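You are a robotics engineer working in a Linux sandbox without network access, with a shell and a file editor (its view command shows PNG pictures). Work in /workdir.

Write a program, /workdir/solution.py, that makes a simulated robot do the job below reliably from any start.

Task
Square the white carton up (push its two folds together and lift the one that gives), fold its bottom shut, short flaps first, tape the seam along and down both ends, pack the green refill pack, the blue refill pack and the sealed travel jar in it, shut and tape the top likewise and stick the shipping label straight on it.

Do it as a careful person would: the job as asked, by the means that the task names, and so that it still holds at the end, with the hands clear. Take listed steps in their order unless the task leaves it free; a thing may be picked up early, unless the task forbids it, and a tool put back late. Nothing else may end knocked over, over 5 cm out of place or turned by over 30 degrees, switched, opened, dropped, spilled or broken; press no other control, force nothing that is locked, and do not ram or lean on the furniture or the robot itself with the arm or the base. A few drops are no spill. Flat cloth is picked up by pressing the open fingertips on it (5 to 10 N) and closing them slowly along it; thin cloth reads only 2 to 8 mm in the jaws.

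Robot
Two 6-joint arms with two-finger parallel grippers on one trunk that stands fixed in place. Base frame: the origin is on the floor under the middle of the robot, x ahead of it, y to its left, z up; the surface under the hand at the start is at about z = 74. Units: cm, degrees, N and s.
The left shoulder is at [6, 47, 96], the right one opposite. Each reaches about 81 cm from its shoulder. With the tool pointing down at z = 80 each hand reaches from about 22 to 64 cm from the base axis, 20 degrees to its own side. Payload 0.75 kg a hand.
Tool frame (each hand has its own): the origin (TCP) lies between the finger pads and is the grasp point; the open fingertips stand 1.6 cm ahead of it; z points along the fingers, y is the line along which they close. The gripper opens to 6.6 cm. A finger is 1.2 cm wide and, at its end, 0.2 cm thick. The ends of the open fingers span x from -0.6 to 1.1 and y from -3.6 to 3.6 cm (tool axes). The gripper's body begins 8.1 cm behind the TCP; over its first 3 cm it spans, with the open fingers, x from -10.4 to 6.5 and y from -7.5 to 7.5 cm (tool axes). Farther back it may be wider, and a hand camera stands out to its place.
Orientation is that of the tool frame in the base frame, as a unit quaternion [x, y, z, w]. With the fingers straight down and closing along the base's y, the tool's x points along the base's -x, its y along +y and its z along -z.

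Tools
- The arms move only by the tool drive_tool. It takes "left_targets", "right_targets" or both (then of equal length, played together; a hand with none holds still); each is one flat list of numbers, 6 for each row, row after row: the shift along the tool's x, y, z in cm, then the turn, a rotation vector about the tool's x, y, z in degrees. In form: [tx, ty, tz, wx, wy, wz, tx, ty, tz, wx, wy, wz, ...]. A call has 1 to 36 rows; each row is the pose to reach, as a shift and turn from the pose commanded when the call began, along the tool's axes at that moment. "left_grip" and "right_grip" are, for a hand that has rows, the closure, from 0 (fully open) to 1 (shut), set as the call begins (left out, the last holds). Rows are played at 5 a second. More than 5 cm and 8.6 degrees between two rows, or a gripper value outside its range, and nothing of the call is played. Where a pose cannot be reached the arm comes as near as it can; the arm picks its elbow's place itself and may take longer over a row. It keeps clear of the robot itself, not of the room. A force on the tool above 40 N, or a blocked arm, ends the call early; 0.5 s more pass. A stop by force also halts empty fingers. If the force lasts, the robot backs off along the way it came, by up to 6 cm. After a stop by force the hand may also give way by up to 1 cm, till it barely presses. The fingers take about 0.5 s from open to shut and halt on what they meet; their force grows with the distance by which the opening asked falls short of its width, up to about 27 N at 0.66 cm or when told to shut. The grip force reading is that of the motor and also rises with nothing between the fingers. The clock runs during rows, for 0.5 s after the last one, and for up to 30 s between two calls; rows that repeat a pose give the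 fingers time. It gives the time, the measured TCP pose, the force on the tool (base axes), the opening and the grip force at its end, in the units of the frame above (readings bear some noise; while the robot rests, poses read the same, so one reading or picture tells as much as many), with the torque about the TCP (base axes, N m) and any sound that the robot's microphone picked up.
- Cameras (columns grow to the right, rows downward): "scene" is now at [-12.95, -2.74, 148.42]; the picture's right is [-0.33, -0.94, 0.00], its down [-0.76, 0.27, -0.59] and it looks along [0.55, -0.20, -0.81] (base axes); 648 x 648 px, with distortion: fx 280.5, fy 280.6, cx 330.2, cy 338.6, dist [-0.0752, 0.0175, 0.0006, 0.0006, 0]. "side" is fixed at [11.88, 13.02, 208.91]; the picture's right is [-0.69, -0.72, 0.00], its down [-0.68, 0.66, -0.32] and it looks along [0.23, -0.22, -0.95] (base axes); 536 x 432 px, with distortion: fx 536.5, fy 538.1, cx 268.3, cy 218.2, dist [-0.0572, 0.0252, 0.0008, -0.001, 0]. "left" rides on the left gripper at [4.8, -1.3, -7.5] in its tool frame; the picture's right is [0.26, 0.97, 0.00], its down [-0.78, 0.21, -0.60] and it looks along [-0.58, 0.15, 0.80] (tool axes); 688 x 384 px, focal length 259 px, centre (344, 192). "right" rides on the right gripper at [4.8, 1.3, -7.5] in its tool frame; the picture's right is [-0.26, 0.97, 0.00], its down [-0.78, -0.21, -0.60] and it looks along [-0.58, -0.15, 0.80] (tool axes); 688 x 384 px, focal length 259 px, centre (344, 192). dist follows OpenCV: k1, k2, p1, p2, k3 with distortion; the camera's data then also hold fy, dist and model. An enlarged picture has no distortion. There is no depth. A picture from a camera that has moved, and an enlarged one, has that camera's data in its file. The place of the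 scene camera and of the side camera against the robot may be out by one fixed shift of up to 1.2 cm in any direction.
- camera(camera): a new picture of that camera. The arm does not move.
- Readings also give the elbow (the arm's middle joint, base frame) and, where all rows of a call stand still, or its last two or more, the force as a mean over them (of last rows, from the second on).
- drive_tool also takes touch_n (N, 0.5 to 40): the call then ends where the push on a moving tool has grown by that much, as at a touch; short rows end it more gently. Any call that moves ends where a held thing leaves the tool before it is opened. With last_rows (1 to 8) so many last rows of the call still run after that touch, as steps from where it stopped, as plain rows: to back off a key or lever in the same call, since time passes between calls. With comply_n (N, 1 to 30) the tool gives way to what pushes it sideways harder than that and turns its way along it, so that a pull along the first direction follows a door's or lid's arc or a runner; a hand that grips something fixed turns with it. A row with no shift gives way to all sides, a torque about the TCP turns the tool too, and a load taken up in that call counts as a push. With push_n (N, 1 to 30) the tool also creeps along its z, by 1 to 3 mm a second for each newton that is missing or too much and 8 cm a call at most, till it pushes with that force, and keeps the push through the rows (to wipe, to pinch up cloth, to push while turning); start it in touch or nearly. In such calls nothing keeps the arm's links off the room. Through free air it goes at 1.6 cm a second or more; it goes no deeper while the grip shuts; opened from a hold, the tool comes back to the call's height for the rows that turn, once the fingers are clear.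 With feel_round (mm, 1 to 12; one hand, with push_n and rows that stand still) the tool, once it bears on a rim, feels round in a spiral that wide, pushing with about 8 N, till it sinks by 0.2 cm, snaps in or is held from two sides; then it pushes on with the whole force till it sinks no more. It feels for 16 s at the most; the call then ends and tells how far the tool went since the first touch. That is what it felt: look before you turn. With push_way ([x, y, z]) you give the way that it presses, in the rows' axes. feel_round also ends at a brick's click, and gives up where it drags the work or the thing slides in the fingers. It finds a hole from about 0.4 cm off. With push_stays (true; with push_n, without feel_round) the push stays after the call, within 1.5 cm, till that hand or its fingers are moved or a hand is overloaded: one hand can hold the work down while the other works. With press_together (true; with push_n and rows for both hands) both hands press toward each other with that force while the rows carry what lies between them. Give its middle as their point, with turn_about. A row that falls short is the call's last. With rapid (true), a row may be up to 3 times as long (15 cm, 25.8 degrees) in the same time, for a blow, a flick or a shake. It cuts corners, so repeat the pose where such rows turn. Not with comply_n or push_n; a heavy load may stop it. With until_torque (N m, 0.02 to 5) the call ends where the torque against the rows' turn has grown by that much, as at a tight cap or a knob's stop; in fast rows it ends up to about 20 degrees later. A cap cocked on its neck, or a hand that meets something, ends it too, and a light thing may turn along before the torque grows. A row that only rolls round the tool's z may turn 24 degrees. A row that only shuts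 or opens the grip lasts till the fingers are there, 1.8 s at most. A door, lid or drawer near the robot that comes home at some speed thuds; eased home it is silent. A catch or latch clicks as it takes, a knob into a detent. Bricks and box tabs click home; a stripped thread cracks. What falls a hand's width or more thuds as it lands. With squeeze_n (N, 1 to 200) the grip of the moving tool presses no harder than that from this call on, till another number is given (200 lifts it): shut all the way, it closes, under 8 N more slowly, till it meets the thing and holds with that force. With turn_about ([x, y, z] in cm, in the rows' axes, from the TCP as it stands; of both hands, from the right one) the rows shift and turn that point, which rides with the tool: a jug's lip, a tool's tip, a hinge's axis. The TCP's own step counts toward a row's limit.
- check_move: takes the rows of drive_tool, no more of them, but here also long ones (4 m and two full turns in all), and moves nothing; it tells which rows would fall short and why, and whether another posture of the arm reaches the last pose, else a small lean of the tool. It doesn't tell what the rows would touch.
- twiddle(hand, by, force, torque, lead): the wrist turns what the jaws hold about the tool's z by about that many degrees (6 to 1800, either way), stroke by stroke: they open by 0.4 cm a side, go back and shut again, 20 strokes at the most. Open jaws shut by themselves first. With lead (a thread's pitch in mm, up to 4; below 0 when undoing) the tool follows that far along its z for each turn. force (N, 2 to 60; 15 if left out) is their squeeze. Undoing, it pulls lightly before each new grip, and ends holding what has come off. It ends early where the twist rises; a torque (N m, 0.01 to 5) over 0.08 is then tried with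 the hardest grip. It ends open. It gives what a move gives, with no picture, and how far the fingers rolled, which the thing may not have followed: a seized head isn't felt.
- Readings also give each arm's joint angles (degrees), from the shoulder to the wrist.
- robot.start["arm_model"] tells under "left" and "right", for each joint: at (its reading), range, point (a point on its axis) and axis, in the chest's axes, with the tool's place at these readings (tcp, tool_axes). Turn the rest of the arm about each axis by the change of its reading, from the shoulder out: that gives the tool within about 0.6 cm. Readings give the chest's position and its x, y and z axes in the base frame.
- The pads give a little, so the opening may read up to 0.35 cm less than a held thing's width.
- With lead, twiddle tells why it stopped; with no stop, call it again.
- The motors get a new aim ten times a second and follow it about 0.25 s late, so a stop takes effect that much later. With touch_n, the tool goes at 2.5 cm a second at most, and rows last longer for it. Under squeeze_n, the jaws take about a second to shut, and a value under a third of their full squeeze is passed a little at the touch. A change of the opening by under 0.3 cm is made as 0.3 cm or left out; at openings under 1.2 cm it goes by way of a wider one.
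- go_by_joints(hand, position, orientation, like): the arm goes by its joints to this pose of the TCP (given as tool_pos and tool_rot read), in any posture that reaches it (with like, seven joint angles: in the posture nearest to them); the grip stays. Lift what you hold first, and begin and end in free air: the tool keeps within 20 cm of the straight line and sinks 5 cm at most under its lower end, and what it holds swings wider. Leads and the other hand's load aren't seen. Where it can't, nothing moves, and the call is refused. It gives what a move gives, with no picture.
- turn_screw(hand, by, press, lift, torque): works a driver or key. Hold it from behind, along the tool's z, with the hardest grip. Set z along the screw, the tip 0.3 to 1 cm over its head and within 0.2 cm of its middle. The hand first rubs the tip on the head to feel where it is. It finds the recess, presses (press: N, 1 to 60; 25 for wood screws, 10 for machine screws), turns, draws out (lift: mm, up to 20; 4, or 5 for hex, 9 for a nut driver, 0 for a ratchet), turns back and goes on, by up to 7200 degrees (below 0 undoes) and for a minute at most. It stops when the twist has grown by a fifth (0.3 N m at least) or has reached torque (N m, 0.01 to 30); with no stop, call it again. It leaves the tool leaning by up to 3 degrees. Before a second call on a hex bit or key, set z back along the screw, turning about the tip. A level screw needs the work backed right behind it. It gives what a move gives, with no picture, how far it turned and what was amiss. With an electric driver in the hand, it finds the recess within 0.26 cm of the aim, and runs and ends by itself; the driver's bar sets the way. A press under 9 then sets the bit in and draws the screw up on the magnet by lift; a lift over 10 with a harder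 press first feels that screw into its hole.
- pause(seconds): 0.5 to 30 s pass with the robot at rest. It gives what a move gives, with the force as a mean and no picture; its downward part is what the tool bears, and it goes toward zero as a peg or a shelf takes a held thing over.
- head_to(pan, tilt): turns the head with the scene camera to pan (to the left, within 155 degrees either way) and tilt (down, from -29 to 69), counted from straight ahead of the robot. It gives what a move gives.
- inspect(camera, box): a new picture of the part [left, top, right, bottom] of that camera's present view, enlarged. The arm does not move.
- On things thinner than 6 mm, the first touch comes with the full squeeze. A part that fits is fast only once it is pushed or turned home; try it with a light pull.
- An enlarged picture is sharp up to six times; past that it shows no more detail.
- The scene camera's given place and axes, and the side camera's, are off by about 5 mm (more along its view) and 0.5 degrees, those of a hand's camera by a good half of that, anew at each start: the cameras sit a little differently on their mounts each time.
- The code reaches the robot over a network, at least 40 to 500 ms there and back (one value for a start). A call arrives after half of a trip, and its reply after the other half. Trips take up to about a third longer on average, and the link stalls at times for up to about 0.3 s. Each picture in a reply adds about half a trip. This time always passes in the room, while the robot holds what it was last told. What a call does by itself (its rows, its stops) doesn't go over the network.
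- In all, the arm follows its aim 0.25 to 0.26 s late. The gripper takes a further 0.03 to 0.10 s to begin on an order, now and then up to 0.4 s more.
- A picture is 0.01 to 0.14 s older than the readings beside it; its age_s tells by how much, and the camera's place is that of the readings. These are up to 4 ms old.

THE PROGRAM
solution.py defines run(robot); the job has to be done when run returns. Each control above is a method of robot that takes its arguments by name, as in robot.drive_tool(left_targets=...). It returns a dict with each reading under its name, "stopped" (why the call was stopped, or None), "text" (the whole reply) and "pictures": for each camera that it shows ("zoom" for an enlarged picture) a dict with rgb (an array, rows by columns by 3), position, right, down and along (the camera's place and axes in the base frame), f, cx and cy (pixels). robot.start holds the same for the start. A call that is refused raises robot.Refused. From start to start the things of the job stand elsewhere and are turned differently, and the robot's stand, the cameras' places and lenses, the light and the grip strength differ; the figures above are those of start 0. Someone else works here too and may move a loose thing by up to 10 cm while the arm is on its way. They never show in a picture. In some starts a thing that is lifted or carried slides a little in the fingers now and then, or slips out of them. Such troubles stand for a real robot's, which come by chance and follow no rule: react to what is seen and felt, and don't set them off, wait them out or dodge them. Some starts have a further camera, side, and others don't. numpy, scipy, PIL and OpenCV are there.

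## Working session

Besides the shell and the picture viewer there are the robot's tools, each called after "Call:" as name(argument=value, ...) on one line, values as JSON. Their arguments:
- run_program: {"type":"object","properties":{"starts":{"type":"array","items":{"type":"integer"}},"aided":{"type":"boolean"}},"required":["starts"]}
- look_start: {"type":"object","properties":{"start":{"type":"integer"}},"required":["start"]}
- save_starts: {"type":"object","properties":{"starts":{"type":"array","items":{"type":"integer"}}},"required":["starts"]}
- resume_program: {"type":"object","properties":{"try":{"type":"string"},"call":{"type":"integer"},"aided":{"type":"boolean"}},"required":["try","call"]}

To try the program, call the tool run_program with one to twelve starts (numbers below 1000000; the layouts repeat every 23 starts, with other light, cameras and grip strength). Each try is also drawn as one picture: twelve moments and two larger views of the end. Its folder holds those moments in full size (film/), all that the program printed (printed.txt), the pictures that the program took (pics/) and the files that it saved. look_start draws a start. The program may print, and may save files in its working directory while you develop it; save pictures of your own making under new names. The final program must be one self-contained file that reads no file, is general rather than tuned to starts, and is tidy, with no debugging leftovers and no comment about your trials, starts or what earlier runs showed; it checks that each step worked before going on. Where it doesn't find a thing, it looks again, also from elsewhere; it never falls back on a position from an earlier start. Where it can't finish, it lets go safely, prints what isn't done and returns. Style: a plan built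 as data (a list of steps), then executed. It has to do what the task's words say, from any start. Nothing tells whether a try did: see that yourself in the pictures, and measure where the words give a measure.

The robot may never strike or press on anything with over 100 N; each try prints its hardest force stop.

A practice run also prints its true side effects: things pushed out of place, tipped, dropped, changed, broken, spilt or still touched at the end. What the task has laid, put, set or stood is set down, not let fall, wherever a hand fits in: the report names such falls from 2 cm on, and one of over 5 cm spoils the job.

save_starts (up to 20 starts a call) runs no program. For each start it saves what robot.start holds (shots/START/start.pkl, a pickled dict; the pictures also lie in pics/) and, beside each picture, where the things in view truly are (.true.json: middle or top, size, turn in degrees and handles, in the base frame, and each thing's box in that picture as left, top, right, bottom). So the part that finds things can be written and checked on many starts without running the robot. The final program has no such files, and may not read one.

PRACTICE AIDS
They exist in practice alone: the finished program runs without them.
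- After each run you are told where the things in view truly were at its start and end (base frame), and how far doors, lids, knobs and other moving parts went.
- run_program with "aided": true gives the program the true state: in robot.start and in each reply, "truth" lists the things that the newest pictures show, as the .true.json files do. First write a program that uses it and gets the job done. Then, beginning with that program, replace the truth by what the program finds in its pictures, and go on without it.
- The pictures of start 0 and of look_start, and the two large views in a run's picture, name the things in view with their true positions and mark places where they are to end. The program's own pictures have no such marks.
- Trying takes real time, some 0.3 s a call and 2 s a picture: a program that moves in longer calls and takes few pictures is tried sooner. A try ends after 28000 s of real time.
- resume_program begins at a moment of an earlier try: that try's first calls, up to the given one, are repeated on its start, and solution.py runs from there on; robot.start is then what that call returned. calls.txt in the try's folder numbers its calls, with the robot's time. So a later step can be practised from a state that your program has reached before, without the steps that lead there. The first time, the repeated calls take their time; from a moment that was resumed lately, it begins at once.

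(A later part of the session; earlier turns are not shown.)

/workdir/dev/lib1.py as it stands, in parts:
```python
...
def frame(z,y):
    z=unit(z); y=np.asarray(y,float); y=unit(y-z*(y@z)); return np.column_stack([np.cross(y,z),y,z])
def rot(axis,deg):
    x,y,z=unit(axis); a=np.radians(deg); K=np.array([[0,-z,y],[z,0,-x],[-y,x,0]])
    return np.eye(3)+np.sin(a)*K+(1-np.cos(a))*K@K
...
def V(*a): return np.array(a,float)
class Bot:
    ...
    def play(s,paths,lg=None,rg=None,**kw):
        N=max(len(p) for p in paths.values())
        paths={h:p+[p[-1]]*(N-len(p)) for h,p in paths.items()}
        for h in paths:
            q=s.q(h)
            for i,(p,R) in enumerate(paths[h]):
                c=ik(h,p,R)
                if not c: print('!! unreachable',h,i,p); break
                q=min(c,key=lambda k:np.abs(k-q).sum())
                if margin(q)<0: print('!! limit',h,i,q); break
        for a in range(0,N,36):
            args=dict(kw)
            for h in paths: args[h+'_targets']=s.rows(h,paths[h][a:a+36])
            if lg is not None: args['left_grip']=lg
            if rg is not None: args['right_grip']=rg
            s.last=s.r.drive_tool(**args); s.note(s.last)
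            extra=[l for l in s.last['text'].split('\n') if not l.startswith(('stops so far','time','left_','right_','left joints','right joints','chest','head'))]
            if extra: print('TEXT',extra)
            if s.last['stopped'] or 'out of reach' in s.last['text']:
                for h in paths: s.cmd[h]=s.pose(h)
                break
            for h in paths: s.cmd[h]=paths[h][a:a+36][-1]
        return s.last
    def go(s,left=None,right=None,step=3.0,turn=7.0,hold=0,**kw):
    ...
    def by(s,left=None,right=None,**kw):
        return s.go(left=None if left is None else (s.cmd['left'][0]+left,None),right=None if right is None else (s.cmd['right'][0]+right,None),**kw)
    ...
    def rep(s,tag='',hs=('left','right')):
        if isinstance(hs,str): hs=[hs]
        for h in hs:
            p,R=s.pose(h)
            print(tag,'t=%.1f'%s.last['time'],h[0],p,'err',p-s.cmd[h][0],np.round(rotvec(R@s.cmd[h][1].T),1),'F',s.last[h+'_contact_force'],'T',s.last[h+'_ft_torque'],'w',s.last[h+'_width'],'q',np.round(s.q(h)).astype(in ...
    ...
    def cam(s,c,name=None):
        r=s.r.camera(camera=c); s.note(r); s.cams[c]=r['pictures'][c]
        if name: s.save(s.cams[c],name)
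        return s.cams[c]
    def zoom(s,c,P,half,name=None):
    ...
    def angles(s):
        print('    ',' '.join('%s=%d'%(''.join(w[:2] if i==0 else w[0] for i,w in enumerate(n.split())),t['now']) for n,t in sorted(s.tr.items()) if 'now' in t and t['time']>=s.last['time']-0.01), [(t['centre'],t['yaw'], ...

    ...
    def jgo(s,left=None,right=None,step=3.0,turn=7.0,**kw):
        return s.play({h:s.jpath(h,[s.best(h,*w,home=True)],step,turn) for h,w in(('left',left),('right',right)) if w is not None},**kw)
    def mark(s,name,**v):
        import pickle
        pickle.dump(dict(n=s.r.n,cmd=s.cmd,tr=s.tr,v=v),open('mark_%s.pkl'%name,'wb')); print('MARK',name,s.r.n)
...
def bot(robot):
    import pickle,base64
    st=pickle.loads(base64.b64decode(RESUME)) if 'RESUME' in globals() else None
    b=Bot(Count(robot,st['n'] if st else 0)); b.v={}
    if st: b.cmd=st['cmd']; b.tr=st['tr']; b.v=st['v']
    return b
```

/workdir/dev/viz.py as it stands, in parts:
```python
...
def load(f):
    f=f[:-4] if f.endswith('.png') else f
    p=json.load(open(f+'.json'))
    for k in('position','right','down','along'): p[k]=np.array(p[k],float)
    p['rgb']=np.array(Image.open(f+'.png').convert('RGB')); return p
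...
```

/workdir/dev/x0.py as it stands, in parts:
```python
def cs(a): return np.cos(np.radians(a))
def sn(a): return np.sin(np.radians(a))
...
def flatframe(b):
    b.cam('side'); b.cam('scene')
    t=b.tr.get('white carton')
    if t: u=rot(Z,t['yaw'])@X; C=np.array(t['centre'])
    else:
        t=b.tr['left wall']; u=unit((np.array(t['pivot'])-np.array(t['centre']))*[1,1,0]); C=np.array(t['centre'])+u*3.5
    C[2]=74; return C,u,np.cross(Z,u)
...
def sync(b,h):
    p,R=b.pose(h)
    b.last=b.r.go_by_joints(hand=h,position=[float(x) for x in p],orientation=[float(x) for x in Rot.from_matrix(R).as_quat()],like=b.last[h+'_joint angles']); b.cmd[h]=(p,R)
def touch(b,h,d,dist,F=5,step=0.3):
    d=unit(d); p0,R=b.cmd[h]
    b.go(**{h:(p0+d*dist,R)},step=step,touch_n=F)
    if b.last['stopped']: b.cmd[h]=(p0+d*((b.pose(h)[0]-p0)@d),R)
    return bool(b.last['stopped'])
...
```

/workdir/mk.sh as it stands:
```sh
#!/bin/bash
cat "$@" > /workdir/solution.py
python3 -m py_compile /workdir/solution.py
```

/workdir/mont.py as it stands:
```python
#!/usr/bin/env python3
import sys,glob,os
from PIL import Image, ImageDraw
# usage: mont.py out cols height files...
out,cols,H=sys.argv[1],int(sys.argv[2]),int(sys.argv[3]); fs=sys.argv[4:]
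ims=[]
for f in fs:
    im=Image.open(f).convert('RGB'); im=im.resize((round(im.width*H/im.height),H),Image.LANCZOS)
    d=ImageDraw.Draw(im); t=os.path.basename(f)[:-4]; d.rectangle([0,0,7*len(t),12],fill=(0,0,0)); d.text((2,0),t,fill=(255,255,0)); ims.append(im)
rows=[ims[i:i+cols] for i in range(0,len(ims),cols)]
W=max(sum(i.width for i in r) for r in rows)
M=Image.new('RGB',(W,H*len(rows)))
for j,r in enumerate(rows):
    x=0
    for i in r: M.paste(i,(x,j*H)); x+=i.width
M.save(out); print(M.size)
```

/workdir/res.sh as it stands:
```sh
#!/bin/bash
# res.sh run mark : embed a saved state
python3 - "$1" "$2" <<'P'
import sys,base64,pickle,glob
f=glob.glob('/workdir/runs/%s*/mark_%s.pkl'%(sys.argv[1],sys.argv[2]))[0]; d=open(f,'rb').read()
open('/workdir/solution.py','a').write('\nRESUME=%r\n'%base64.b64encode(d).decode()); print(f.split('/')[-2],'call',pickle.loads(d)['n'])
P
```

Call:
resume_program(try="017_start16", call=23, aided=true)

```text
start 16: the program ran to its end; ended at 86 s after 35 calls; force stops 0; side effects: order box right is still touched; order box left is still touched; picture: runs/025_start16/film.png
truly, at the start (base frame, cm): white carton middle [40.5, -11.3, 74.2], turned -81.0 degrees; refill pack middle [32.1, 13.5, 76.0], turned -77.0 degrees; white carton inside top [35.1, -12.2, 81.8], turned -81.0 degrees; refill pack middle [44.0, 13.0, 76.0], turned -51.0 degrees; sealed travel jar middle [36.9, 30.3, 79.1], turned 163.0 degrees; shipping label middle [58.4, 15.1, 81.5], turned -108.0 degrees; white carton left bottom flap middle [30.6, -9.3, 74.8], turned to 0.0 degrees (shut 90.0, open 0.0); white carton front bottom flap middle [30.7, -12.8, 74.2], turned to 0.0 degrees (shut 90.0, open 0.0); white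 carton left wall middle [40.0, -7.8, 74.8], turned to 2.0 degrees (shut 90.0, open 0.0); white carton back bottom flap middle [33.0, -27.6, 75.1], turned to 0.0 degrees (shut 90.0, open 0.0); white carton back wall middle [42.8, -26.1, 75.1], turned to 178.0 degrees (shut 90.0, open 0.0); white carton left top flap middle [49.3, -6.4, 74.8], turned to 0.0 degrees (shut 90.0, open 0.0); white carton front top flap middle [50.3, -9.8, 74.2], turned to 0.0 degrees (shut 90.0, open 0.0); white carton back top flap middle [52.6, -24.6, 75.1], turned to 0.0 degrees (shut 90.0, open 0.0)
truly, at the end (base frame, cm): white carton middle [35.2, -3.9, 75.9], turned -80.0 degrees; refill pack middle [46.2, 30.3, 76.0], turned -90.0 degrees; white carton inside top [29.7, -3.7, 83.5], turned -80.0 degrees; refill pack middle [54.0, 30.2, 76.0], turned -90.0 degrees; sealed travel jar middle [38.9, 35.2, 79.1], turned 164.0 degrees; shipping label middle [58.4, 15.1, 81.5], turned -108.0 degrees; white carton left wall middle [34.6, -0.4, 76.0], turned to 2.0 degrees (shut 90.0, open 0.0); white carton back wall middle [37.8, -18.3, 79.1], turned to 178.0 degrees (shut 90.0, open 0.0); white carton left top flap middle [44.0, 1.3, 76.0], turned to 0.0 degrees (shut 90.0, open 0.0); white carton back bottom flap middle [28.1, -20.0, 79.1], turned to 0.0 degrees (shut 90.0, open 0.0); white carton left bottom flap middle [25.3, -2.0, 76.0], turned to 0.0 degrees (shut 90.0, open 0.0); white carton back top flap middle [47.5, -16.6, 79.1], turned to 0.0 degrees (shut 90.0, open 0.0); white carton front top flap middle [45.0, -2.2, 75.9], turned to 0.1 degrees (shut 90.0, open 0.0); white carton front bottom flap middle [25.5, -5.6, 75.9], turned to 0.1 degrees (shut 90.0, open 0.0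); blue tape gun middle [47.5, -49.7, 76.9], turned 25.0 degrees; label feeder middle [60.9, 14.3, 77.7], turned -108.0 degrees
truly, parts that move: white carton left bottom flap turns from 90 (shut) to 0 (open) degrees: 0 at the start, 0 to 0 on the way, 0 at the end; white carton front bottom flap turns from 90 (shut) to 0 (open) degrees: 0 at the start, 0 to 0.1 on the way, 0.1 at the end; white carton left wall turns from 90 (shut) to 0 (open) degrees: 2 at the start, 2 to 2 on the way, 2 at the end; white carton back bottom flap turns from 90 (shut) to 0 (open) degrees: 0 at the start, 0 to 0 on the way, 0 at the end; white carton back wall turns from 90 (shut) to 0 (open) degrees: 178 at the start, 178 to 178 on the way, 178 at the end; white carton left top flap turns from 90 (shut) to 0 (open) degrees: 0 at the start, 0 to 0 on the way, 0 at the end; white carton front top flap turns from 90 (shut) to 0 (open) degrees: 0 at the start, 0 to 0.1 on the way, 0.1 at the end; white carton back top flap turns from 90 (shut) to 0 (open) degrees: 0 at the start, 0 to 0 on the way, 0 at the end
TEXT ["stopped in row 7 (right hand): the force on the tool changed by as much as was asked; the commanded pose now lies on the row's line, as far along as the tool got"]
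press t=58.0 r [ 42.13 -20.05  77.13] err [0.22 0.14 1.44] [ 0.6 -0.4  0.8] F [-8.7, -7.5, 22.7] T [0.34, 0.61, 0.23] w 6.5 q [37 36 96  0 48 27]
dragged t=60.7 r [ 36.07 -14.17  77.08] err [ 1.85 -0.2   1.39] [ 1.2 -1.3 -1.9] F [9.7, 3.0, 13.4] T [0.16, 0.18, -0.01] w 6.52 q [48 34 98  0 46 55]
drag 1.5900000000000034 [35. -5. 74.] -95 [34.6 -5.  74. ] -83.0
MARK dragged 12
TEXT ["stopped in row 6 (left hand): the force on the tool changed by as much as was asked; the commanded pose now lies on the row's line, as far along as the tool got"]
TEXT ["stopped in row 11 (right hand): the force on the tool changed by as much as was asked; the commanded pose now lies on the row's line, as far along as the tool got"]
table t=72.4 l [32.95  9.11 76.12] err [0.05 0.3  0.04] [0.5 0.2 0.4] F [-0.4, -0.2, 1.7] T [0.13, -0.19, 0.04] w 6.58 q [  46   32  116   82   20 -113]
table t=72.4 r [ 38.02 -29.35  76.88] err [0.39 0.32 0.  ] [ 0.8 -0.6  0.2] F [-1.4, 0.8, -0.3] T [-0.08, -0.33, -0.12] w 6.55 q [ 19  25 122  34  34 -17]
touch 2.0 [34.5, -4.4, 74.2] -82.0 0 Fr [-8.1, -9.7, 13.6] Fl [-5.6, 7.3, 4.4] err [ 0.5  -0.91  0.3 ]
MARK touch 20
24.0 0.0 2.0 [34.5, -4.3, 74.2] -82.0 0 Fr [-5.9, -10.2, 4.2] Fl [-6.9, 12.9, 12.3] err [ 0.61 -1.21 -0.01]
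23.5 3.0 2.0 [34.5, -4.3, 74.8] -82.0 3 Fr [0.4, -7.5, -8.2] Fl [-5.6, 11.8, 13.8] err [ 0.41 -1.59 -0.89]
23.0 6.0 2.0 [34.5, -4.2, 75.7] -82.0 8 Fr [0.9, -8.7, -6.8] Fl [-6.4, 12.1, 13.8] err [ 0.56 -1.68 -0.92]
22.0 6.0 2.0 [34.6, -4.2, 75.8] -82.0 8 Fr [-0.5, -14.1, -2.7] Fl [-5.9, 12.1, 12.5] err [ 1.06 -2.53 -0.7 ]
21.0 6.0 2.0 [34.8, -4.1, 75.8] -81.0 9 Fr [-2.8, -19.9, 0.9] Fl [-6.6, 13.4, 14.4] err [ 1.57 -3.39 -0.45]
20.0 6.0 2.0 [35.0, -4.0, 75.9] -80.0 9 Fr [-5.9, -25.5, 4.8] Fl [-6.1, 14.4, 14.5] err [ 2.15 -4.17 -0.28]
TEXT ['stopped in row 2 (right hand): the arm was blocked (hand on something outside); the commanded pose is now the measured one']
19.0 6.0 2.0 [35.2, -3.9, 75.9] -80.0 9 Fr [3.8, 0.6, 0.7] Fl [-0.9, 0.9, 2.2] err [0. 0. 0.]
```

```bash
cd /workdir && cat > dev/e13.py <<'E'
def run(robot):
    b=bot(robot)
    def pose(h,tip,tilt,mode,u):
        v=np.cross(Z,u); s=1 if h=='left' else -1
        z=-Z*cs(tilt)+s*u*sn(tilt)
        R=frame(z,v*s) if mode=='v' else frame(z,np.cross(z,-v))
        return np.array(tip)-1.6*z,R
    def ang(tag):
        b.cam('side'); t=b.tr['left wall']; c=b.tr['white carton']
        print(tag,t['now'],c['centre'],c['yaw'],c['tilt'],'Fr',b.last['right_contact_force'],'err',b.pose('right')[0]-b.cmd['right'][0]); return t['now']
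    for name,(tl,ml,gl,dl),(tr,mr,gr,dr),seq in VARS:
        C,u,v=flatframe(b)
        L=lambda p:pose('left',p,tl,ml,u); Rr=lambda p:pose('right',p,tr,mr,u)
        b.jgo(left=L(C-u*13+Z*8),right=Rr(C+u*28+Z*8),lg=gl,rg=gr)
        b.go(left=L(C-u*13+Z*2),right=Rr(C+u*28+Z*2),step=2)
        touch(b,'left',-Z,4); touch(b,'right',-Z,4)
        zl=b.pose('left')[0][2]-L(V(0,0,0))[0][2]-74; zr=b.pose('right')[0][2]-Rr(V(0,0,0))[0][2]-74
        print(name,zl,zr)
        b.go(left=L(C-u*11.3+Z*(zl+dl)),right=Rr(C+u*27+Z*(zr+dr)),step=0.5)
        b.go(right=Rr(C+u*25+Z*(zr+dr)),step=0.5); ang('touch')
        b.zoom('scene',C-u*11,4,name+'l'); b.zoom('scene',C+u*26,4,name+'r')
        a=0
        for d,z in seq:
            b.go(right=Rr(C+u*d+Z*(zr+dr+z)),step=0.7); a=ang('%s %.1f %.1f'%(name,d,z))
            if a>4 or b.last['stopped']: break
        b.zoom('scene',C+u*5,22,name)
        if a>4: break
        b.go(right=[Rr(C+u*25+Z*(zr+dr+0.5)),Rr(C+u*28+Z*1.5)],step=1); b.by(left=Z*6-u*2,right=Z*6); sync(b,'left'); sync(b,'right')
S1=((24,0),(23,0),(22,0),(22,3),(21,5))
VARS=[('E',(40,'p',1,-0.3),(35,'p',1,0.9),S1),('F',(40,'p',1,-0.3),(35,'p',1,0.6),S1),('G',(40,'p',1,-0.3),(35,'v',1,-0.3),S1)]
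E
sed -i "s/            if extra: print/            extra=[l for l in extra if 'changed by as much' not in l]\n            if extra: print/" dev/lib1.py
./mk.sh dev/lib1.py dev/gun0.py dev/x0.py dev/e13.py && ./res.sh 025 dragged
```

```text
025_start16 call 12
```

```bash
cd /workdir && head -40 runs/025_start16/calls.txt | tail -20 | tr '\n' ';'; wc -l runs/025_start16/calls.txt
```

```text
21 48.0 s drive_tool;22 48.1 s camera;23 48.3 s camera;24 49.2 s go_by_joints;25 50.1 s go_by_joints;26 50.2 s camera;27 50.4 s camera;28 53.3 s drive_tool;29 54.7 s drive_tool;30 56.8 s drive_tool;31 58.0 s drive_tool;32 60.7 s drive_tool;33 62.1 s drive_tool;34 62.2 s camera;35 62.5 s camera;36 62.6 s camera;37 62.8 s camera;38 65.9 s drive_tool;39 67.6 s drive_tool;40 69.5 s drive_tool;58 runs/025_start16/calls.txt
```

```bash
cd /workdir && cat > res.sh <<'E'
#!/bin/bash
# res.sh run mark [offset]: embed a saved state
python3 - "$1" "$2" "${3:-0}" <<'P'
import sys,base64,pickle,glob
f=glob.glob('/workdir/runs/%s*/mark_%s.pkl'%(sys.argv[1],sys.argv[2]))[0]; d=pickle.load(open(f,'rb')); d['n']+=int(sys.argv[3])
open('/workdir/solution.py','a').write('\nRESUME=%r\n'%base64.b64encode(pickle.dumps(d)).decode()); print(f.split('/')[-2],'call',d['n'])
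P
E
./mk.sh dev/lib1.py dev/gun0.py dev/x0.py dev/e13.py && ./res.sh 025 dragged 23
```

```text
025_start16 call 35
```

Call:
resume_program(try="025_start16", call=35, aided=true)

```text
start 16: the program ran to its end; ended at 134 s after 74 calls; force stops 0; side effects: order box is still touched; order box right is still touched; order box back is still touched; picture: runs/026_start16/film.png
truly, at the start (base frame, cm): white carton middle [40.5, -11.3, 74.2], turned -81.0 degrees; refill pack middle [32.1, 13.5, 76.0], turned -77.0 degrees; white carton inside top [35.1, -12.2, 81.8], turned -81.0 degrees; refill pack middle [44.0, 13.0, 76.0], turned -51.0 degrees; sealed travel jar middle [36.9, 30.3, 79.1], turned 163.0 degrees; shipping label middle [58.4, 15.1, 81.5], turned -108.0 degrees; white carton left bottom flap middle [30.6, -9.3, 74.8], turned to 0.0 degrees (shut 90.0, open 0.0); white carton front bottom flap middle [30.7, -12.8, 74.2], turned to 0.0 degrees (shut 90.0, open 0.0); white carton left wall middle [40.0, -7.8, 74.8], turned to 2.0 degrees (shut 90.0, open 0.0); white carton back bottom flap middle [33.0, -27.6, 75.1], turned to 0.0 degrees (shut 90.0, open 0.0); white carton back wall middle [42.8, -26.1, 75.1], turned to 178.0 degrees (shut 90.0, open 0.0); white carton left top flap middle [49.3, -6.4, 74.8], turned to 0.0 degrees (shut 90.0, open 0.0); white carton front top flap middle [50.3, -9.8, 74.2], turned to 0.0 degrees (shut 90.0, open 0.0); white carton back top flap middle [52.6, -24.6, 75.1], turned to 0.0 degrees (shut 90.0, open 0.0)
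truly, at the end (base frame, cm): white carton middle [37.4, -0.9, 74.2], turned -86.0 degrees; refill pack middle [46.2, 30.3, 76.0], turned -90.0 degrees; white carton inside top [31.9, -1.3, 81.9], turned -86.0 degrees; refill pack middle [54.0, 30.2, 76.0], turned -90.0 degrees; sealed travel jar middle [38.9, 35.2, 79.1], turned 164.0 degrees; shipping label middle [58.4, 15.1, 81.5], turned -108.0 degrees; white carton left wall middle [37.1, 3.0, 76.8], turned to 17.1 degrees (shut 90.0, open 0.0); white carton right wall middle [38.5, -19.1, 76.4], turned to 17.1 degrees (shut 90.0, open 0.0); white carton left bottom flap middle [27.7, 2.4, 76.8], turned to 0.0 degrees (shut 90.0, open 0.0); white carton back wall middle [38.3, -15.2, 78.9], turned to 162.9 degrees (shut 90.0, open 0.0); white carton right bottom flap middle [29.0, -19.7, 76.3], turned to -0.0 degrees (shut 90.0, open 0.0); white carton left top flap middle [46.6, 3.6, 76.8], turned to 0.0 degrees (shut 90.0, open 0.0); white carton right top flap middle [48.0, -18.5, 76.3], turned to -0.1 degrees (shut 90.0, open 0.0); white carton back bottom flap middle [28.4, -15.8, 78.9], turned to 0.1 degrees (shut 90.0, open 0.0); white carton front bottom flap middle [27.5, -1.5, 74.2], turned to 0.1 degrees (shut 90.0, open 0.0); white carton back top flap middle [48.1, -14.6, 78.9], turned to 0.1 degrees (shut 90.0, open 0.0)
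truly, parts that move: white carton left bottom flap turns from 90 (shut) to 0 (open) degrees: 0 at the start, 0 to 0 on the way, 0 at the end; white carton front bottom flap turns from 90 (shut) to 0 (open) degrees: 0 at the start, 0 to 0.1 on the way, 0.1 at the end; white carton left wall turns from 90 (shut) to 0 (open) degrees: 2 at the start, 2 to 17.1 on the way, 17.1 at the end; white carton back bottom flap turns from 90 (shut) to 0 (open) degrees: 0 at the start, 0 to 0.1 on the way, 0.1 at the end; white carton back wall turns from 90 (shut) to 0 (open) degrees: 178 at the start, 162.9 to 178 on the way, 162.9 at the end; white carton left top flap turns from 90 (shut) to 0 (open) degrees: 0 at the start, 0 to 0 on the way, 0 at the end; white carton front top flap turns from 90 (shut) to 0 (open) degrees: 0 at the start, 0 to 0.2 on the way, 0.2 at the end; white carton back top flap turns from 90 (shut) to 0 (open) degrees: 0 at the start, 0 to 0.1 on the way, 0.1 at the end
E 0.3743288910096254 0.6893567291376144
touch 2.0 [34.6, -4.0, 74.2] -83.0 0 Fr [6.1, -3.9, -7.5] err [-0.03 -0.43 -0.54]
E 24.0 0.0 2.0 [35.0, -3.8, 74.2] -83.0 0 Fr [4.6, -8.0, -5.8] err [ 0.25 -1.14 -0.56]
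E 23.0 0.0 2.0 [35.3, -3.5, 74.2] -84.0 0 Fr [1.6, -11.2, -4.4] err [ 0.52 -1.87 -0.6 ]
E 22.0 0.0 2.0 [35.6, -3.2, 74.2] -84.0 0 Fr [0.7, -15.5, -2.0] err [ 0.8  -2.57 -0.64]
E 22.0 3.0 2.0 [35.8, -3.1, 75.0] -84.0 4 Fr [4.7, -12.6, -6.8] err [ 1.04 -2.34 -0.81]
E 21.0 5.0 2.0 [35.8, -3.0, 75.6] -84.0 7 Fr [-0.5, -17.0, -6.0] err [ 1.12 -2.99 -0.88]
F 0.3843288910096305 0.7893567291376087
touch 2.0 [35.6, -2.7, 74.2] -84.0 0 Fr [1.7, -2.2, -4.8] err [-0.85 -0.41 -0.34]
F 24.0 0.0 2.0 [35.8, -2.6, 74.2] -84.0 0 Fr [-1.0, -7.5, -2.7] err [-0.56 -1.23 -0.38]
F 23.0 0.0 2.0 [36.2, -2.2, 74.2] -85.0 0 Fr [-0.3, -10.8, -1.3] err [-0.24 -1.9  -0.38]
F 22.0 0.0 2.0 [36.6, -1.9, 74.2] -85.0 0 Fr [-3.9, -15.0, 0.1] err [ 0.14 -2.61 -0.39]
F 22.0 3.0 2.0 [36.7, -1.9, 75.0] -85.0 4 Fr [2.5, -11.0, -7.0] err [ 0.24 -2.39 -0.69]
F 21.0 5.0 2.0 [36.8, -1.7, 75.5] -84.0 7 Fr [0.7, -15.6, -6.3] err [ 0.5  -3.02 -0.84]
G 0.3843288910096305 1.3693567291376212
touch 2.0 [36.8, -1.5, 74.2] -86.0 0 Fr [-5.2, -5.0, 3.8] err [-0.48 -0.67  0.35]
G 24.0 0.0 2.0 [37.0, -1.3, 74.2] -86.0 0 Fr [-6.8, -8.7, 5.8] err [-0.11 -1.42  0.38]
G 23.0 0.0 2.0 [37.1, -1.2, 74.2] -86.0 0 Fr [-6.5, -14.1, 7.1] err [ 0.42 -2.3   0.32]
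G 22.0 0.0 2.0 [37.2, -1.0, 74.2] -87.0 0 Fr [-6.0, -18.3, 8.0] err [ 0.72 -3.08  0.28]
G 22.0 3.0 2.0 [37.3, -0.9, 74.8] -87.0 3 Fr [1.3, -12.8, -6.7] err [ 0.57 -2.81 -0.71]
G 21.0 5.0 17.0 [37.4, -0.9, 74.2] -86.0 0 Fr [-0.4, -15.2, -5.2] err [ 0.74 -3.19 -0.7 ]
```

```bash
cd /workdir && tail -3 runs/026_start16/calls.txt; cat >> dev/x0.py <<'E'
def tip(h,p,tilt,mode,u,off=0):
    v=np.cross(Z,u); s=1 if h=='left' else -1
    z=-Z*cs(tilt)+s*u*sn(tilt)
    R=frame(z,v*s) if mode=='v' else frame(z,np.cross(z,-v))
    return np.array(p)-1.6*z+off*R[:,1],R
E
cat > dev/e14.py <<'E'
def run(robot):
    b=bot(robot); b.cam('scene')
    C,u,v=flatframe(b)
    b.go(right=[(b.cmd['right'][0]+u*7,None),(b.cmd['right'][0]+u*9+Z*5,None)],step=1); sync(b,'right'); b.cam('side'); b.angles()
    C,u,v=flatframe(b); th0=b.tr['left wall']['now']; zr=0.3
    def look(n):
        b.zoom('scene',C+u*0+Z*6,24,n); b.cam('side'); b.angles()
    rh=lambda p,t=18:tip('right',p,t,'p',u,3.3)
    def arc(th,r=14.8,down=0): return C+u*(10.8+r*cs(th))+Z*(r*sn(th)+zr-down)
    b.jgo(right=rh(arc(th0)+u*4+Z*5),rg=0); b.go(right=[rh(arc(th0,down=1)+u*3),rh(arc(th0,down=1))],step=1); look('in')
    b.mark('vin',C=C,u=u,v=v,th0=th0)
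    for ths in ([30,40],[50,60,70]):
        b.go(right=[rh(arc(th,down=1+th/70*0.5)) for th in ths],step=0.7); b.rep('arc','right'); look('a%d'%ths[-1])
    b.go(right=[rh(arc(80,down=2.2)),rh(arc(88,down=3.2))],step=0.7); b.rep('arc','right'); look('a88')
    b.by(left=-u*14+Z*2); look('leftoff')
    for ths in ([95,105],[115,125],[135]):
        b.go(right=[rh(arc(th,down=2.8)) for th in ths],step=0.7); b.rep('arc','right'); look('a%d'%ths[-1])
    b.go(right=[rh(arc(th,down=0)) for th in (120,100)],step=0.7); b.by(right=u*4+Z*5); look('free')
    b.r.pause(seconds=10); look('later'); b.mark('end')
E
./mk.sh dev/lib1.py dev/gun0.py dev/x0.py dev/e14.py
```

```text
107 134.0 s drive_tool
108 134.1 s camera
109 134.3 s inspect
```

Call:
resume_program(try="026_start16", call=109, aided=true)

```text
start 16: the program ran to its end; ended at 186 s after 40 calls; force stops 1, the hardest at 40 N; side effects: none; picture: runs/027_start16/film.png
truly, at the start (base frame, cm): white carton middle [40.5, -11.3, 74.2], turned -81.0 degrees; refill pack middle [32.1, 13.5, 76.0], turned -77.0 degrees; white carton inside top [35.1, -12.2, 81.8], turned -81.0 degrees; refill pack middle [44.0, 13.0, 76.0], turned -51.0 degrees; sealed travel jar middle [36.9, 30.3, 79.1], turned 163.0 degrees; shipping label middle [58.4, 15.1, 81.5], turned -108.0 degrees; white carton left bottom flap middle [30.6, -9.3, 74.8], turned to 0.0 degrees (shut 90.0, open 0.0); white carton front bottom flap middle [30.7, -12.8, 74.2], turned to 0.0 degrees (shut 90.0, open 0.0); white carton left wall middle [40.0, -7.8, 74.8], turned to 2.0 degrees (shut 90.0, open 0.0); white carton back bottom flap middle [33.0, -27.6, 75.1], turned to 0.0 degrees (shut 90.0, open 0.0);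 white carton back wall middle [42.8, -26.1, 75.1], turned to 178.0 degrees (shut 90.0, open 0.0); white carton left top flap middle [49.3, -6.4, 74.8], turned to 0.0 degrees (shut 90.0, open 0.0); white carton front top flap middle [50.3, -9.8, 74.2], turned to 0.0 degrees (shut 90.0, open 0.0); white carton back top flap middle [52.6, -24.6, 75.1], turned to 0.0 degrees (shut 90.0, open 0.0)
truly, at the end (base frame, cm): white carton middle [37.0, -1.7, 74.2], turned -86.0 degrees; refill pack middle [46.2, 30.3, 76.0], turned -90.0 degrees; white carton inside top [31.5, -2.1, 81.8], turned -86.0 degrees; refill pack middle [54.0, 30.2, 76.0], turned -90.0 degrees; sealed travel jar middle [38.9, 35.3, 79.1], turned 164.0 degrees; shipping label middle [58.4, 15.1, 81.5], turned -108.0 degrees; white carton back wall middle [38.1, -16.7, 75.1], turned to 177.8 degrees (shut 90.0, open 0.0); white carton left wall middle [36.7, 1.8, 74.9], turned to 2.2 degrees (shut 90.0, open 0.0); white carton back bottom flap middle [28.2, -17.4, 75.1], turned to 0.1 degrees (shut 90.0, open 0.0); white carton back top flap middle [47.9, -15.9, 75.1], turned to 0.1 degrees (shut 90.0, open 0.0); white carton left bottom flap middle [27.3, 1.1, 74.9], turned to 0.0 degrees (shut 90.0, open 0.0); white carton right bottom flap middle [28.9, -20.9, 74.5], turned to 0.0 degrees (shut 90.0, open 0.0); white carton front bottom flap middle [27.1, -2.5, 74.2], turned to 0.1 degrees (shut 90.0, open 0.0); white carton front top flap middle [46.8, -1.0, 74.2], turned to 0.1 degrees (shut 90.0, open 0.0); white carton left top flap middle [46.2, 2.5, 74.9], turned to 0.0 degrees (shut 90.0, open 0.0); label feeder middle [60.9, 14.3, 77.7], turned -108.0 degrees
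truly, parts that move: white carton left bottom flap turns from 90 (shut) to 0 (open) degrees: 0 at the start, 0 to 0 on the way, 0 at the end; white carton front bottom flap turns from 90 (shut) to 0 (open) degrees: 0 at the start, 0 to 0.1 on the way, 0.1 at the end; white carton left wall turns from 90 (shut) to 0 (open) degrees: 2 at the start, 2 to 17.1 on the way, 2.2 at the end; white carton back bottom flap turns from 90 (shut) to 0 (open) degrees: 0 at the start, 0 to 0.1 on the way, 0.1 at the end; white carton back wall turns from 90 (shut) to 0 (open) degrees: 178 at the start, 162.9 to 178 on the way, 177.8 at the end; white carton left top flap turns from 90 (shut) to 0 (open) degrees: 0 at the start, 0 to 0 on the way, 0 at the end; white carton front top flap turns from 90 (shut) to 0 (open) degrees: 0 at the start, 0 to 0.2 on the way, 0.1 at the end; white carton back top flap turns from 90 (shut) to 0 (open) degrees: 0 at the start, 0 to 0.1 on the way, 0.1 at the end
     babf=0 batf=0 baw=177 frbf=0 frtf=0 lebf=0 letf=0 lew=2 ribf=0 [([37.0, -1.4, 74.2], -86.0, 0)]
TEXT ['stopped in row 10 (right hand): the force on the tool passed its limit at 40 N (the readings are from after the stop); the commanded pose is now the measured one']
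     babf=0 batf=0 baw=177 frbf=0 frtf=0 lebf=0 letf=0 lew=2 ribf=0 [([37.0, -1.7, 74.2], -86.0, 0)]
MARK vin 12
arc t=150.4 r [ 37.87 -21.13  84.1 ] err [-0.49 -0.28 -0.97] [-0.9  0.9  0.4] F [-1.1, -0.2, -7.3] T [0.09, -0.22, -0.1] w 6.58 q [ 32  19 111  22  45  12]
     babf=0 batf=0 baw=177 frbf=0 frtf=0 lebf=0 letf=0 lew=2 ribf=0 [([37.0, -1.7, 74.2], -86.0, 0)]
arc t=154.2 r [ 37.56 -14.81  89.18] err [-0.36 -0.22 -0.07] [-0.4 -0.1  0.5] F [-8.1, -7.3, -0.9] T [0.17, -0.19, -0.11] w 6.58 q [ 39  18 101  18  52  25]
     babf=0 batf=0 baw=177 frbf=0 frtf=0 lebf=0 letf=0 lew=2 ribf=0 [([37.0, -1.7, 74.2], -86.0, 0)]
arc t=157.1 r [ 37.16 -10.4   88.32] err [-0.44 -0.35 -0.11] [-0.6 -0.   0.5] F [-7.1, -8.7, 0.1] T [0.01, 0.13, 0.03] w 6.58 q [44 23 94 17 53 30]
     babf=0 batf=0 baw=177 frbf=0 frtf=0 lebf=0 letf=0 lew=2 ribf=0 [([37.0, -1.7, 74.2], -86.0, 0)]
     babf=0 batf=0 baw=177 frbf=0 frtf=0 lebf=0 letf=0 lew=2 ribf=0 [([37.0, -1.7, 74.2], -86.0, 0)]
arc t=162.2 r [36.87 -5.95 88.24] err [-0.43 -0.24 -0.1 ] [-0.5 -0.3  0.5] F [-8.8, -9.9, -1.0] T [0.25, -0.12, -0.08] w 6.58 q [48 29 85 15 55 36]
     babf=0 batf=0 baw=177 frbf=0 frtf=0 lebf=0 letf=0 lew=2 ribf=0 [([37.0, -1.7, 74.2], -86.0, 0)]
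arc t=165.2 r [36.61 -1.37 85.96] err [-0.37 -0.3  -0.2 ] [-0.6 -0.2  0.6] F [-8.8, -12.0, -0.7] T [0.24, -0.11, -0.07] w 6.58 q [52 37 76 14 55 40]
     babf=0 batf=0 baw=177 frbf=0 frtf=0 lebf=0 letf=0 lew=2 ribf=0 [([37.0, -1.7, 74.2], -86.0, 0)]
arc t=167.3 r [36.51  0.54 84.24] err [-0.33 -0.36 -0.27] [-0.7 -0.2  0.5] F [-9.0, -11.3, 1.2] T [0.18, -0.04, -0.07] w 6.58 q [53 41 72 14 55 42]
     babf=0 batf=0 baw=177 frbf=0 frtf=0 lebf=0 letf=0 lew=2 ribf=0 [([37.0, -1.7, 74.2], -86.0, 0)]
     babf=0 batf=0 baw=177 frbf=0 frtf=0 lebf=0 letf=0 lew=2 ribf=0 [([37.0, -1.7, 74.2], -86.0, 0)]
     babf=0 batf=0 baw=177 frbf=0 frtf=0 lebf=0 letf=0 lew=2 ribf=0 [([37.0, -1.7, 74.2], -86.0, 0)]
MARK end 40
```

```bash
cd /workdir && python3 mont.py tmp/m.png 4 350 runs/027*/v*.png
```

```text
(1400, 1050)
```

View /workdir/tmp/m.png

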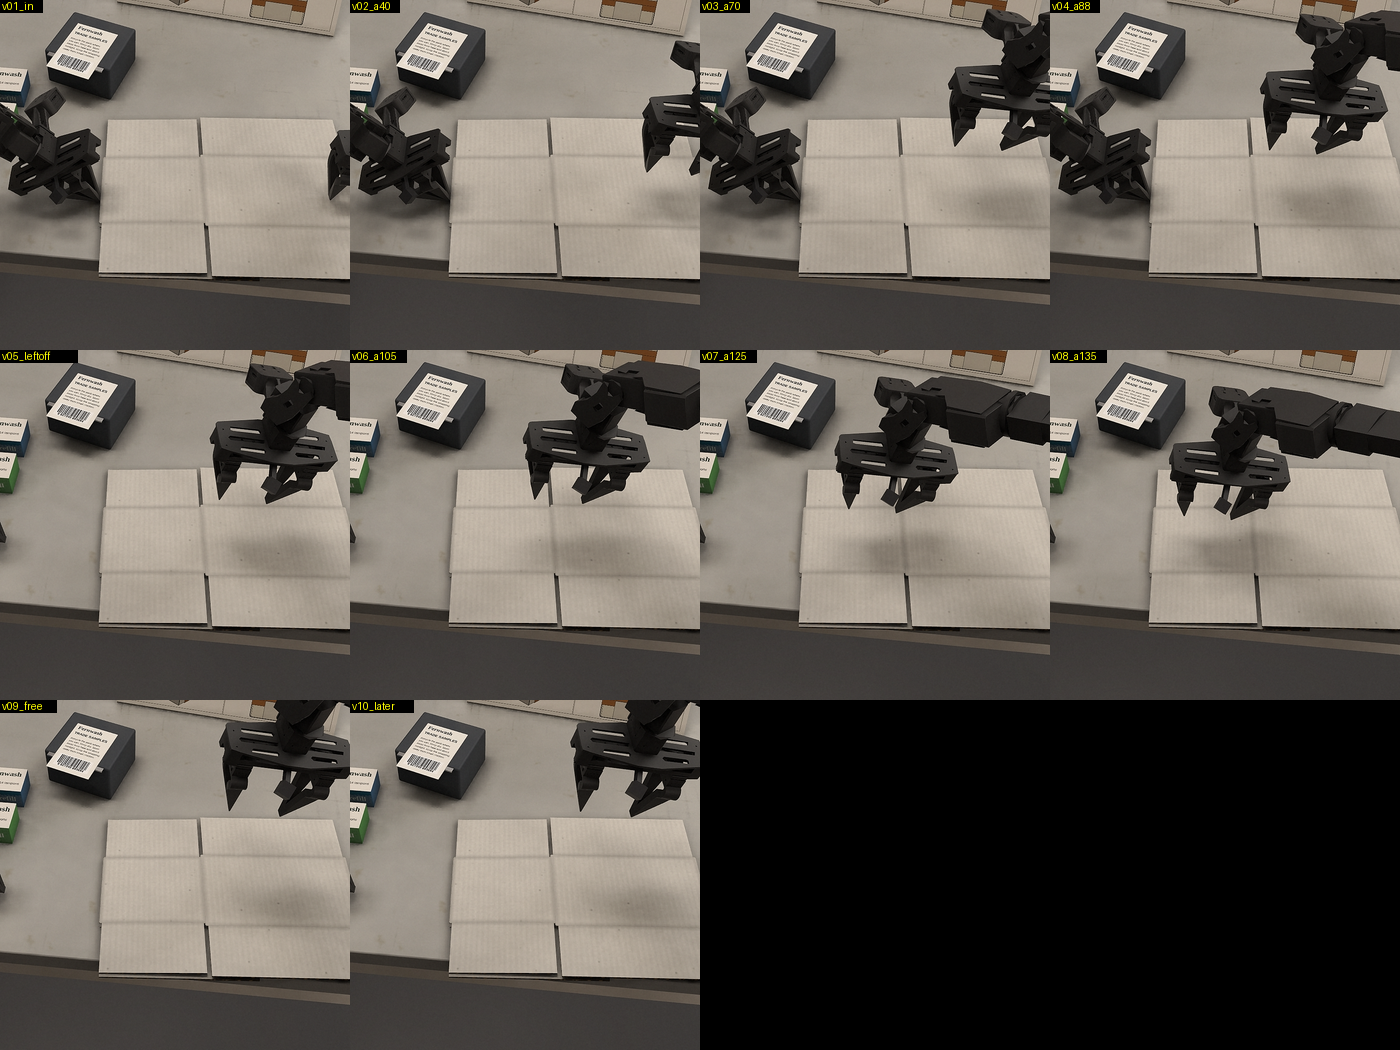

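```bash
cd /workdir && cat > dev/e14.py <<'E'
def run(robot):
    b=bot(robot); b.cam('scene')
    C,u,v=flatframe(b); zr=1.37; u0=rot(Z,-84)@X
    rh=lambda p,t=35:tip('right',p,t,'v',u0)
    b.cmd['right']=(b.pose('right')[0]-V(0.74,-3.19,-0.7),rh(C)[1])
    def look(n):
        b.zoom('scene',C+u*0+Z*6,24,n); b.cam('side'); b.angles()
    p=b.pose('right')[0]+1.6*b.pose('right')[1][:,2]; fold=C+u*(11+15*cs(17))+Z*(0.35+15*sn(17)); off=p-fold; print('off',off@u,off@v,off[2])
    off=off-v*(off@v)
    def arc(th,r=15,push=0): return C+u*(11+r*cs(th)-push)+Z*(r*sn(th)+0.35)+off
    for ths in ([25,32,40],[50,60,70],[80,88]):
        b.go(right=[rh(arc(th,14.8,1.5)) for th in ths],step=0.7); b.rep('arc','right'); look('a%d'%ths[-1])
    b.mark('a88',C=C,u=u,v=v,off=off)
    b.go(right=rh(arc(90,13.5,1)),step=0.4); look('a90')
    b.by(left=-u*14+Z*2); look('leftoff')
    for ths in ([95,105],[115,125],[135]):
        b.go(right=[rh(arc(th,14,1)) for th in ths],step=0.7); b.rep('arc','right'); look('a%d'%ths[-1])
    b.go(right=[rh(arc(th,15.5)) for th in (120,100)],step=0.7); b.by(right=u*4+Z*5); look('free')
    b.r.pause(seconds=10); look('later'); b.mark('end')
E
./mk.sh dev/lib1.py dev/gun0.py dev/x0.py dev/e14.py
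```

```text
(no output)
```

Call:
resume_program(try="026_start16", call=109, aided=true)

```text
start 16: the program ran to its end; ended at 174 s after 34 calls; force stops 0; side effects: none; picture: runs/028_start16/film.png
truly, at the start (base frame, cm): white carton middle [40.5, -11.3, 74.2], turned -81.0 degrees; refill pack middle [32.1, 13.5, 76.0], turned -77.0 degrees; white carton inside top [35.1, -12.2, 81.8], turned -81.0 degrees; refill pack middle [44.0, 13.0, 76.0], turned -51.0 degrees; sealed travel jar middle [36.9, 30.3, 79.1], turned 163.0 degrees; shipping label middle [58.4, 15.1, 81.5], turned -108.0 degrees; white carton left bottom flap middle [30.6, -9.3, 74.8], turned to 0.0 degrees (shut 90.0, open 0.0); white carton front bottom flap middle [30.7, -12.8, 74.2], turned to 0.0 degrees (shut 90.0, open 0.0); white carton left wall middle [40.0, -7.8, 74.8], turned to 2.0 degrees (shut 90.0, open 0.0); white carton back bottom flap middle [33.0, -27.6, 75.1], turned to 0.0 degrees (shut 90.0, open 0.0); white carton back wall middle [42.8, -26.1, 75.1], turned to 178.0 degrees (shut 90.0, open 0.0); white carton left top flap middle [49.3, -6.4, 74.8], turned to 0.0 degrees (shut 90.0, open 0.0); white carton front top flap middle [50.3, -9.8, 74.2], turned to 0.0 degrees (shut 90.0, open 0.0); white carton back top flap middle [52.6, -24.6, 75.1], turned to 0.0 degrees (shut 90.0, open 0.0)
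truly, at the end (base frame, cm): white carton middle [36.9, 12.1, 74.2], turned -88.0 degrees; refill pack middle [46.2, 30.3, 76.0], turned -90.0 degrees; refill pack middle [54.0, 30.2, 76.0], turned -90.0 degrees; sealed travel jar middle [38.7, 35.8, 79.1], turned 165.0 degrees; shipping label middle [58.4, 15.1, 81.5], turned -108.0 degrees; white carton left wall middle [36.7, 19.4, 80.8], turned to 58.2 degrees (shut 90.0, open 0.0); white carton left bottom flap middle [27.2, 19.0, 80.8], turned to 0.0 degrees (shut 90.0, open 0.0); white carton left top flap middle [46.2, 19.7, 80.8], turned to 0.0 degrees (shut 90.0, open 0.0); white carton front bottom flap middle [27.0, 11.8, 74.2], turned to 0.2 degrees (shut 90.0, open 0.0); white carton front top flap middle [46.8, 12.5, 74.2], turned to 0.2 degrees (shut 90.0, open 0.0); white carton right wall middle [37.4, -3.0, 80.7], turned to 58.2 degrees (shut 90.0, open 0.0); white carton back wall middle [37.2, 4.3, 87.3], turned to 121.8 degrees (shut 90.0, open 0.0); white carton right top flap middle [46.9, -2.6, 80.6], turned to -0.1 degrees (shut 90.0, open 0.0); white carton right bottom flap middle [27.9, -3.3, 80.6], turned to -0.0 degrees (shut 90.0, open 0.0); white carton back top flap middle [47.1, 4.6, 87.3], turned to 0.1 degrees (shut 90.0, open 0.0); white carton back bottom flap middle [27.3, 3.9, 87.3], turned to 0.1 degrees (shut 90.0, open 0.0)
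truly, parts that move: white carton left bottom flap turns from 90 (shut) to 0 (open) degrees: 0 at the start, 0 to 0 on the way, 0 at the end; white carton front bottom flap turns from 90 (shut) to 0 (open) degrees: 0 at the start, 0 to 0.2 on the way, 0.2 at the end; white carton left wall turns from 90 (shut) to 0 (open) degrees: 2 at the start, 2 to 110.7 on the way, 58.2 at the end; white carton back bottom flap turns from 90 (shut) to 0 (open) degrees: 0 at the start, 0 to 0.1 on the way, 0.1 at the end; white carton back wall turns from 90 (shut) to 0 (open) degrees: 178 at the start, 69.3 to 178 on the way, 121.8 at the end; white carton left top flap turns from 90 (shut) to 0 (open) degrees: 0 at the start, 0 to 0 on the way, 0 at the end; white carton front top flap turns from 90 (shut) to 0 (open) degrees: 0 at the start, 0 to 0.2 on the way, 0.2 at the end; white carton back top flap turns from 90 (shut) to 0 (open) degrees: 0 at the start, 0 to 0.1 on the way, 0.1 at the end
off 0.3715450333640463 0.022417512614069365 0.6079867789391784
arc t=137.4 r [ 39.42 -25.07  85.32] err [ 0.44 -2.1  -0.46] [-1.4  1.3 -3.6] F [0.0, -10.4, -3.5] T [-0.09, -0.14, -0.15] w 0.0 q [  18   17  117   47   48 -108]
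     babf=0 batf=0 baw=143 frbf=0 lebf=0 letf=0 lew=36 ribf=0 ritf=0 riw=36 [([37.4, -0.9, 74.2], -86.0, 0)]
arc t=141.2 r [ 39.4  -18.01  90.8 ] err [ 0.86 -1.3   0.62] [-0.4  0.2 -3. ] F [-6.5, -9.2, 6.0] T [-0.01, -0.06, -0.11] w 0.0 q [ 27  14 109  43  50 -92]
     babf=0 batf=0 baw=108 frbf=0 lebf=0 letf=0 lew=71 ribf=0 ritf=0 riw=71 [([37.6, -1.0, 74.2], -85.0, 0)]
arc t=143.9 r [ 39.24 -13.74  91.72] err [ 1.02 -1.56  0.66] [-0.6  0.1 -2.5] F [-11.5, -16.4, 9.2] T [0.04, -0.12, -0.07] w 0.0 q [ 33  17 103  40  50 -84]
     babf=0 batf=0 baw=91 frbf=0 lebf=0 letf=0 lew=88 ribf=0 ritf=0 riw=88 [([37.8, -1.0, 74.3], -85.0, 1)]
MARK a88 12
     babf=0 batf=0 baw=89 frbf=0 lebf=0 letf=0 lew=90 ribf=0 ritf=0 riw=90 [([38.1, -1.2, 74.3], -84.0, 1)]
     babf=0 batf=0 baw=86 frbf=0 lebf=0 letf=0 lew=93 ribf=0 ritf=0 riw=93 [([38.1, -1.2, 74.2], -84.0, 0)]
arc t=150.9 r [38.46 -8.7  90.82] err [ 0.49 -0.16  1.03] [ 0.4 -0.  -1.8] F [-3.7, -4.2, 8.4] T [0.08, 0.11, 0.01] w 0.0 q [ 39  21  98  41  47 -80]
     babf=0 batf=0 baw=69 frbf=0 lebf=0 letf=0 lew=110 ribf=0 ritf=0 riw=110 [([37.6, -1.5, 74.2], -86.0, 0)]
arc t=153.7 r [37.63 -4.62 87.65] err [-0.03 -0.47 -0.09] [-1.1  1.  -1. ] F [-8.4, -7.8, 0.8] T [0.02, 0.25, 0.09] w 0.0 q [ 44  29  92  40  45 -76]
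     babf=0 batf=0 baw=102 frbf=0 lebf=0 letf=0 lew=78 ribf=0 ritf=0 riw=78 [([37.0, 10.7, 74.2], -88.0, 0)]
arc t=155.8 r [37.7  -2.96 86.13] err [ 0.17 -0.68 -0.04] [-1.2  0.9 -1.3] F [-7.7, -9.7, 2.1] T [-0.02, 0.22, 0.15] w 0.0 q [ 45  32  89  40  43 -75]
     babf=0 batf=0 baw=101 frbf=0 lebf=0 letf=0 lew=78 ribf=0 ritf=0 riw=78 [([36.9, 12.1, 74.2], -88.0, 0)]
     batf=0 baw=121 frbf=0 frtf=0 lebf=0 letf=0 lew=58 ribf=0 ritf=0 riw=58 [([36.9, 12.1, 74.2], -88.0, 0)]
     batf=0 baw=121 frbf=0 frtf=0 lebf=0 letf=0 lew=58 ribf=0 ritf=0 riw=58 [([36.9, 12.1, 74.2], -88.0, 0)]
MARK end 34
```

```bash
cd /workdir && python3 mont.py tmp/m.png 4 330 runs/028*/v*.png
```

```text
(1320, 990)
```

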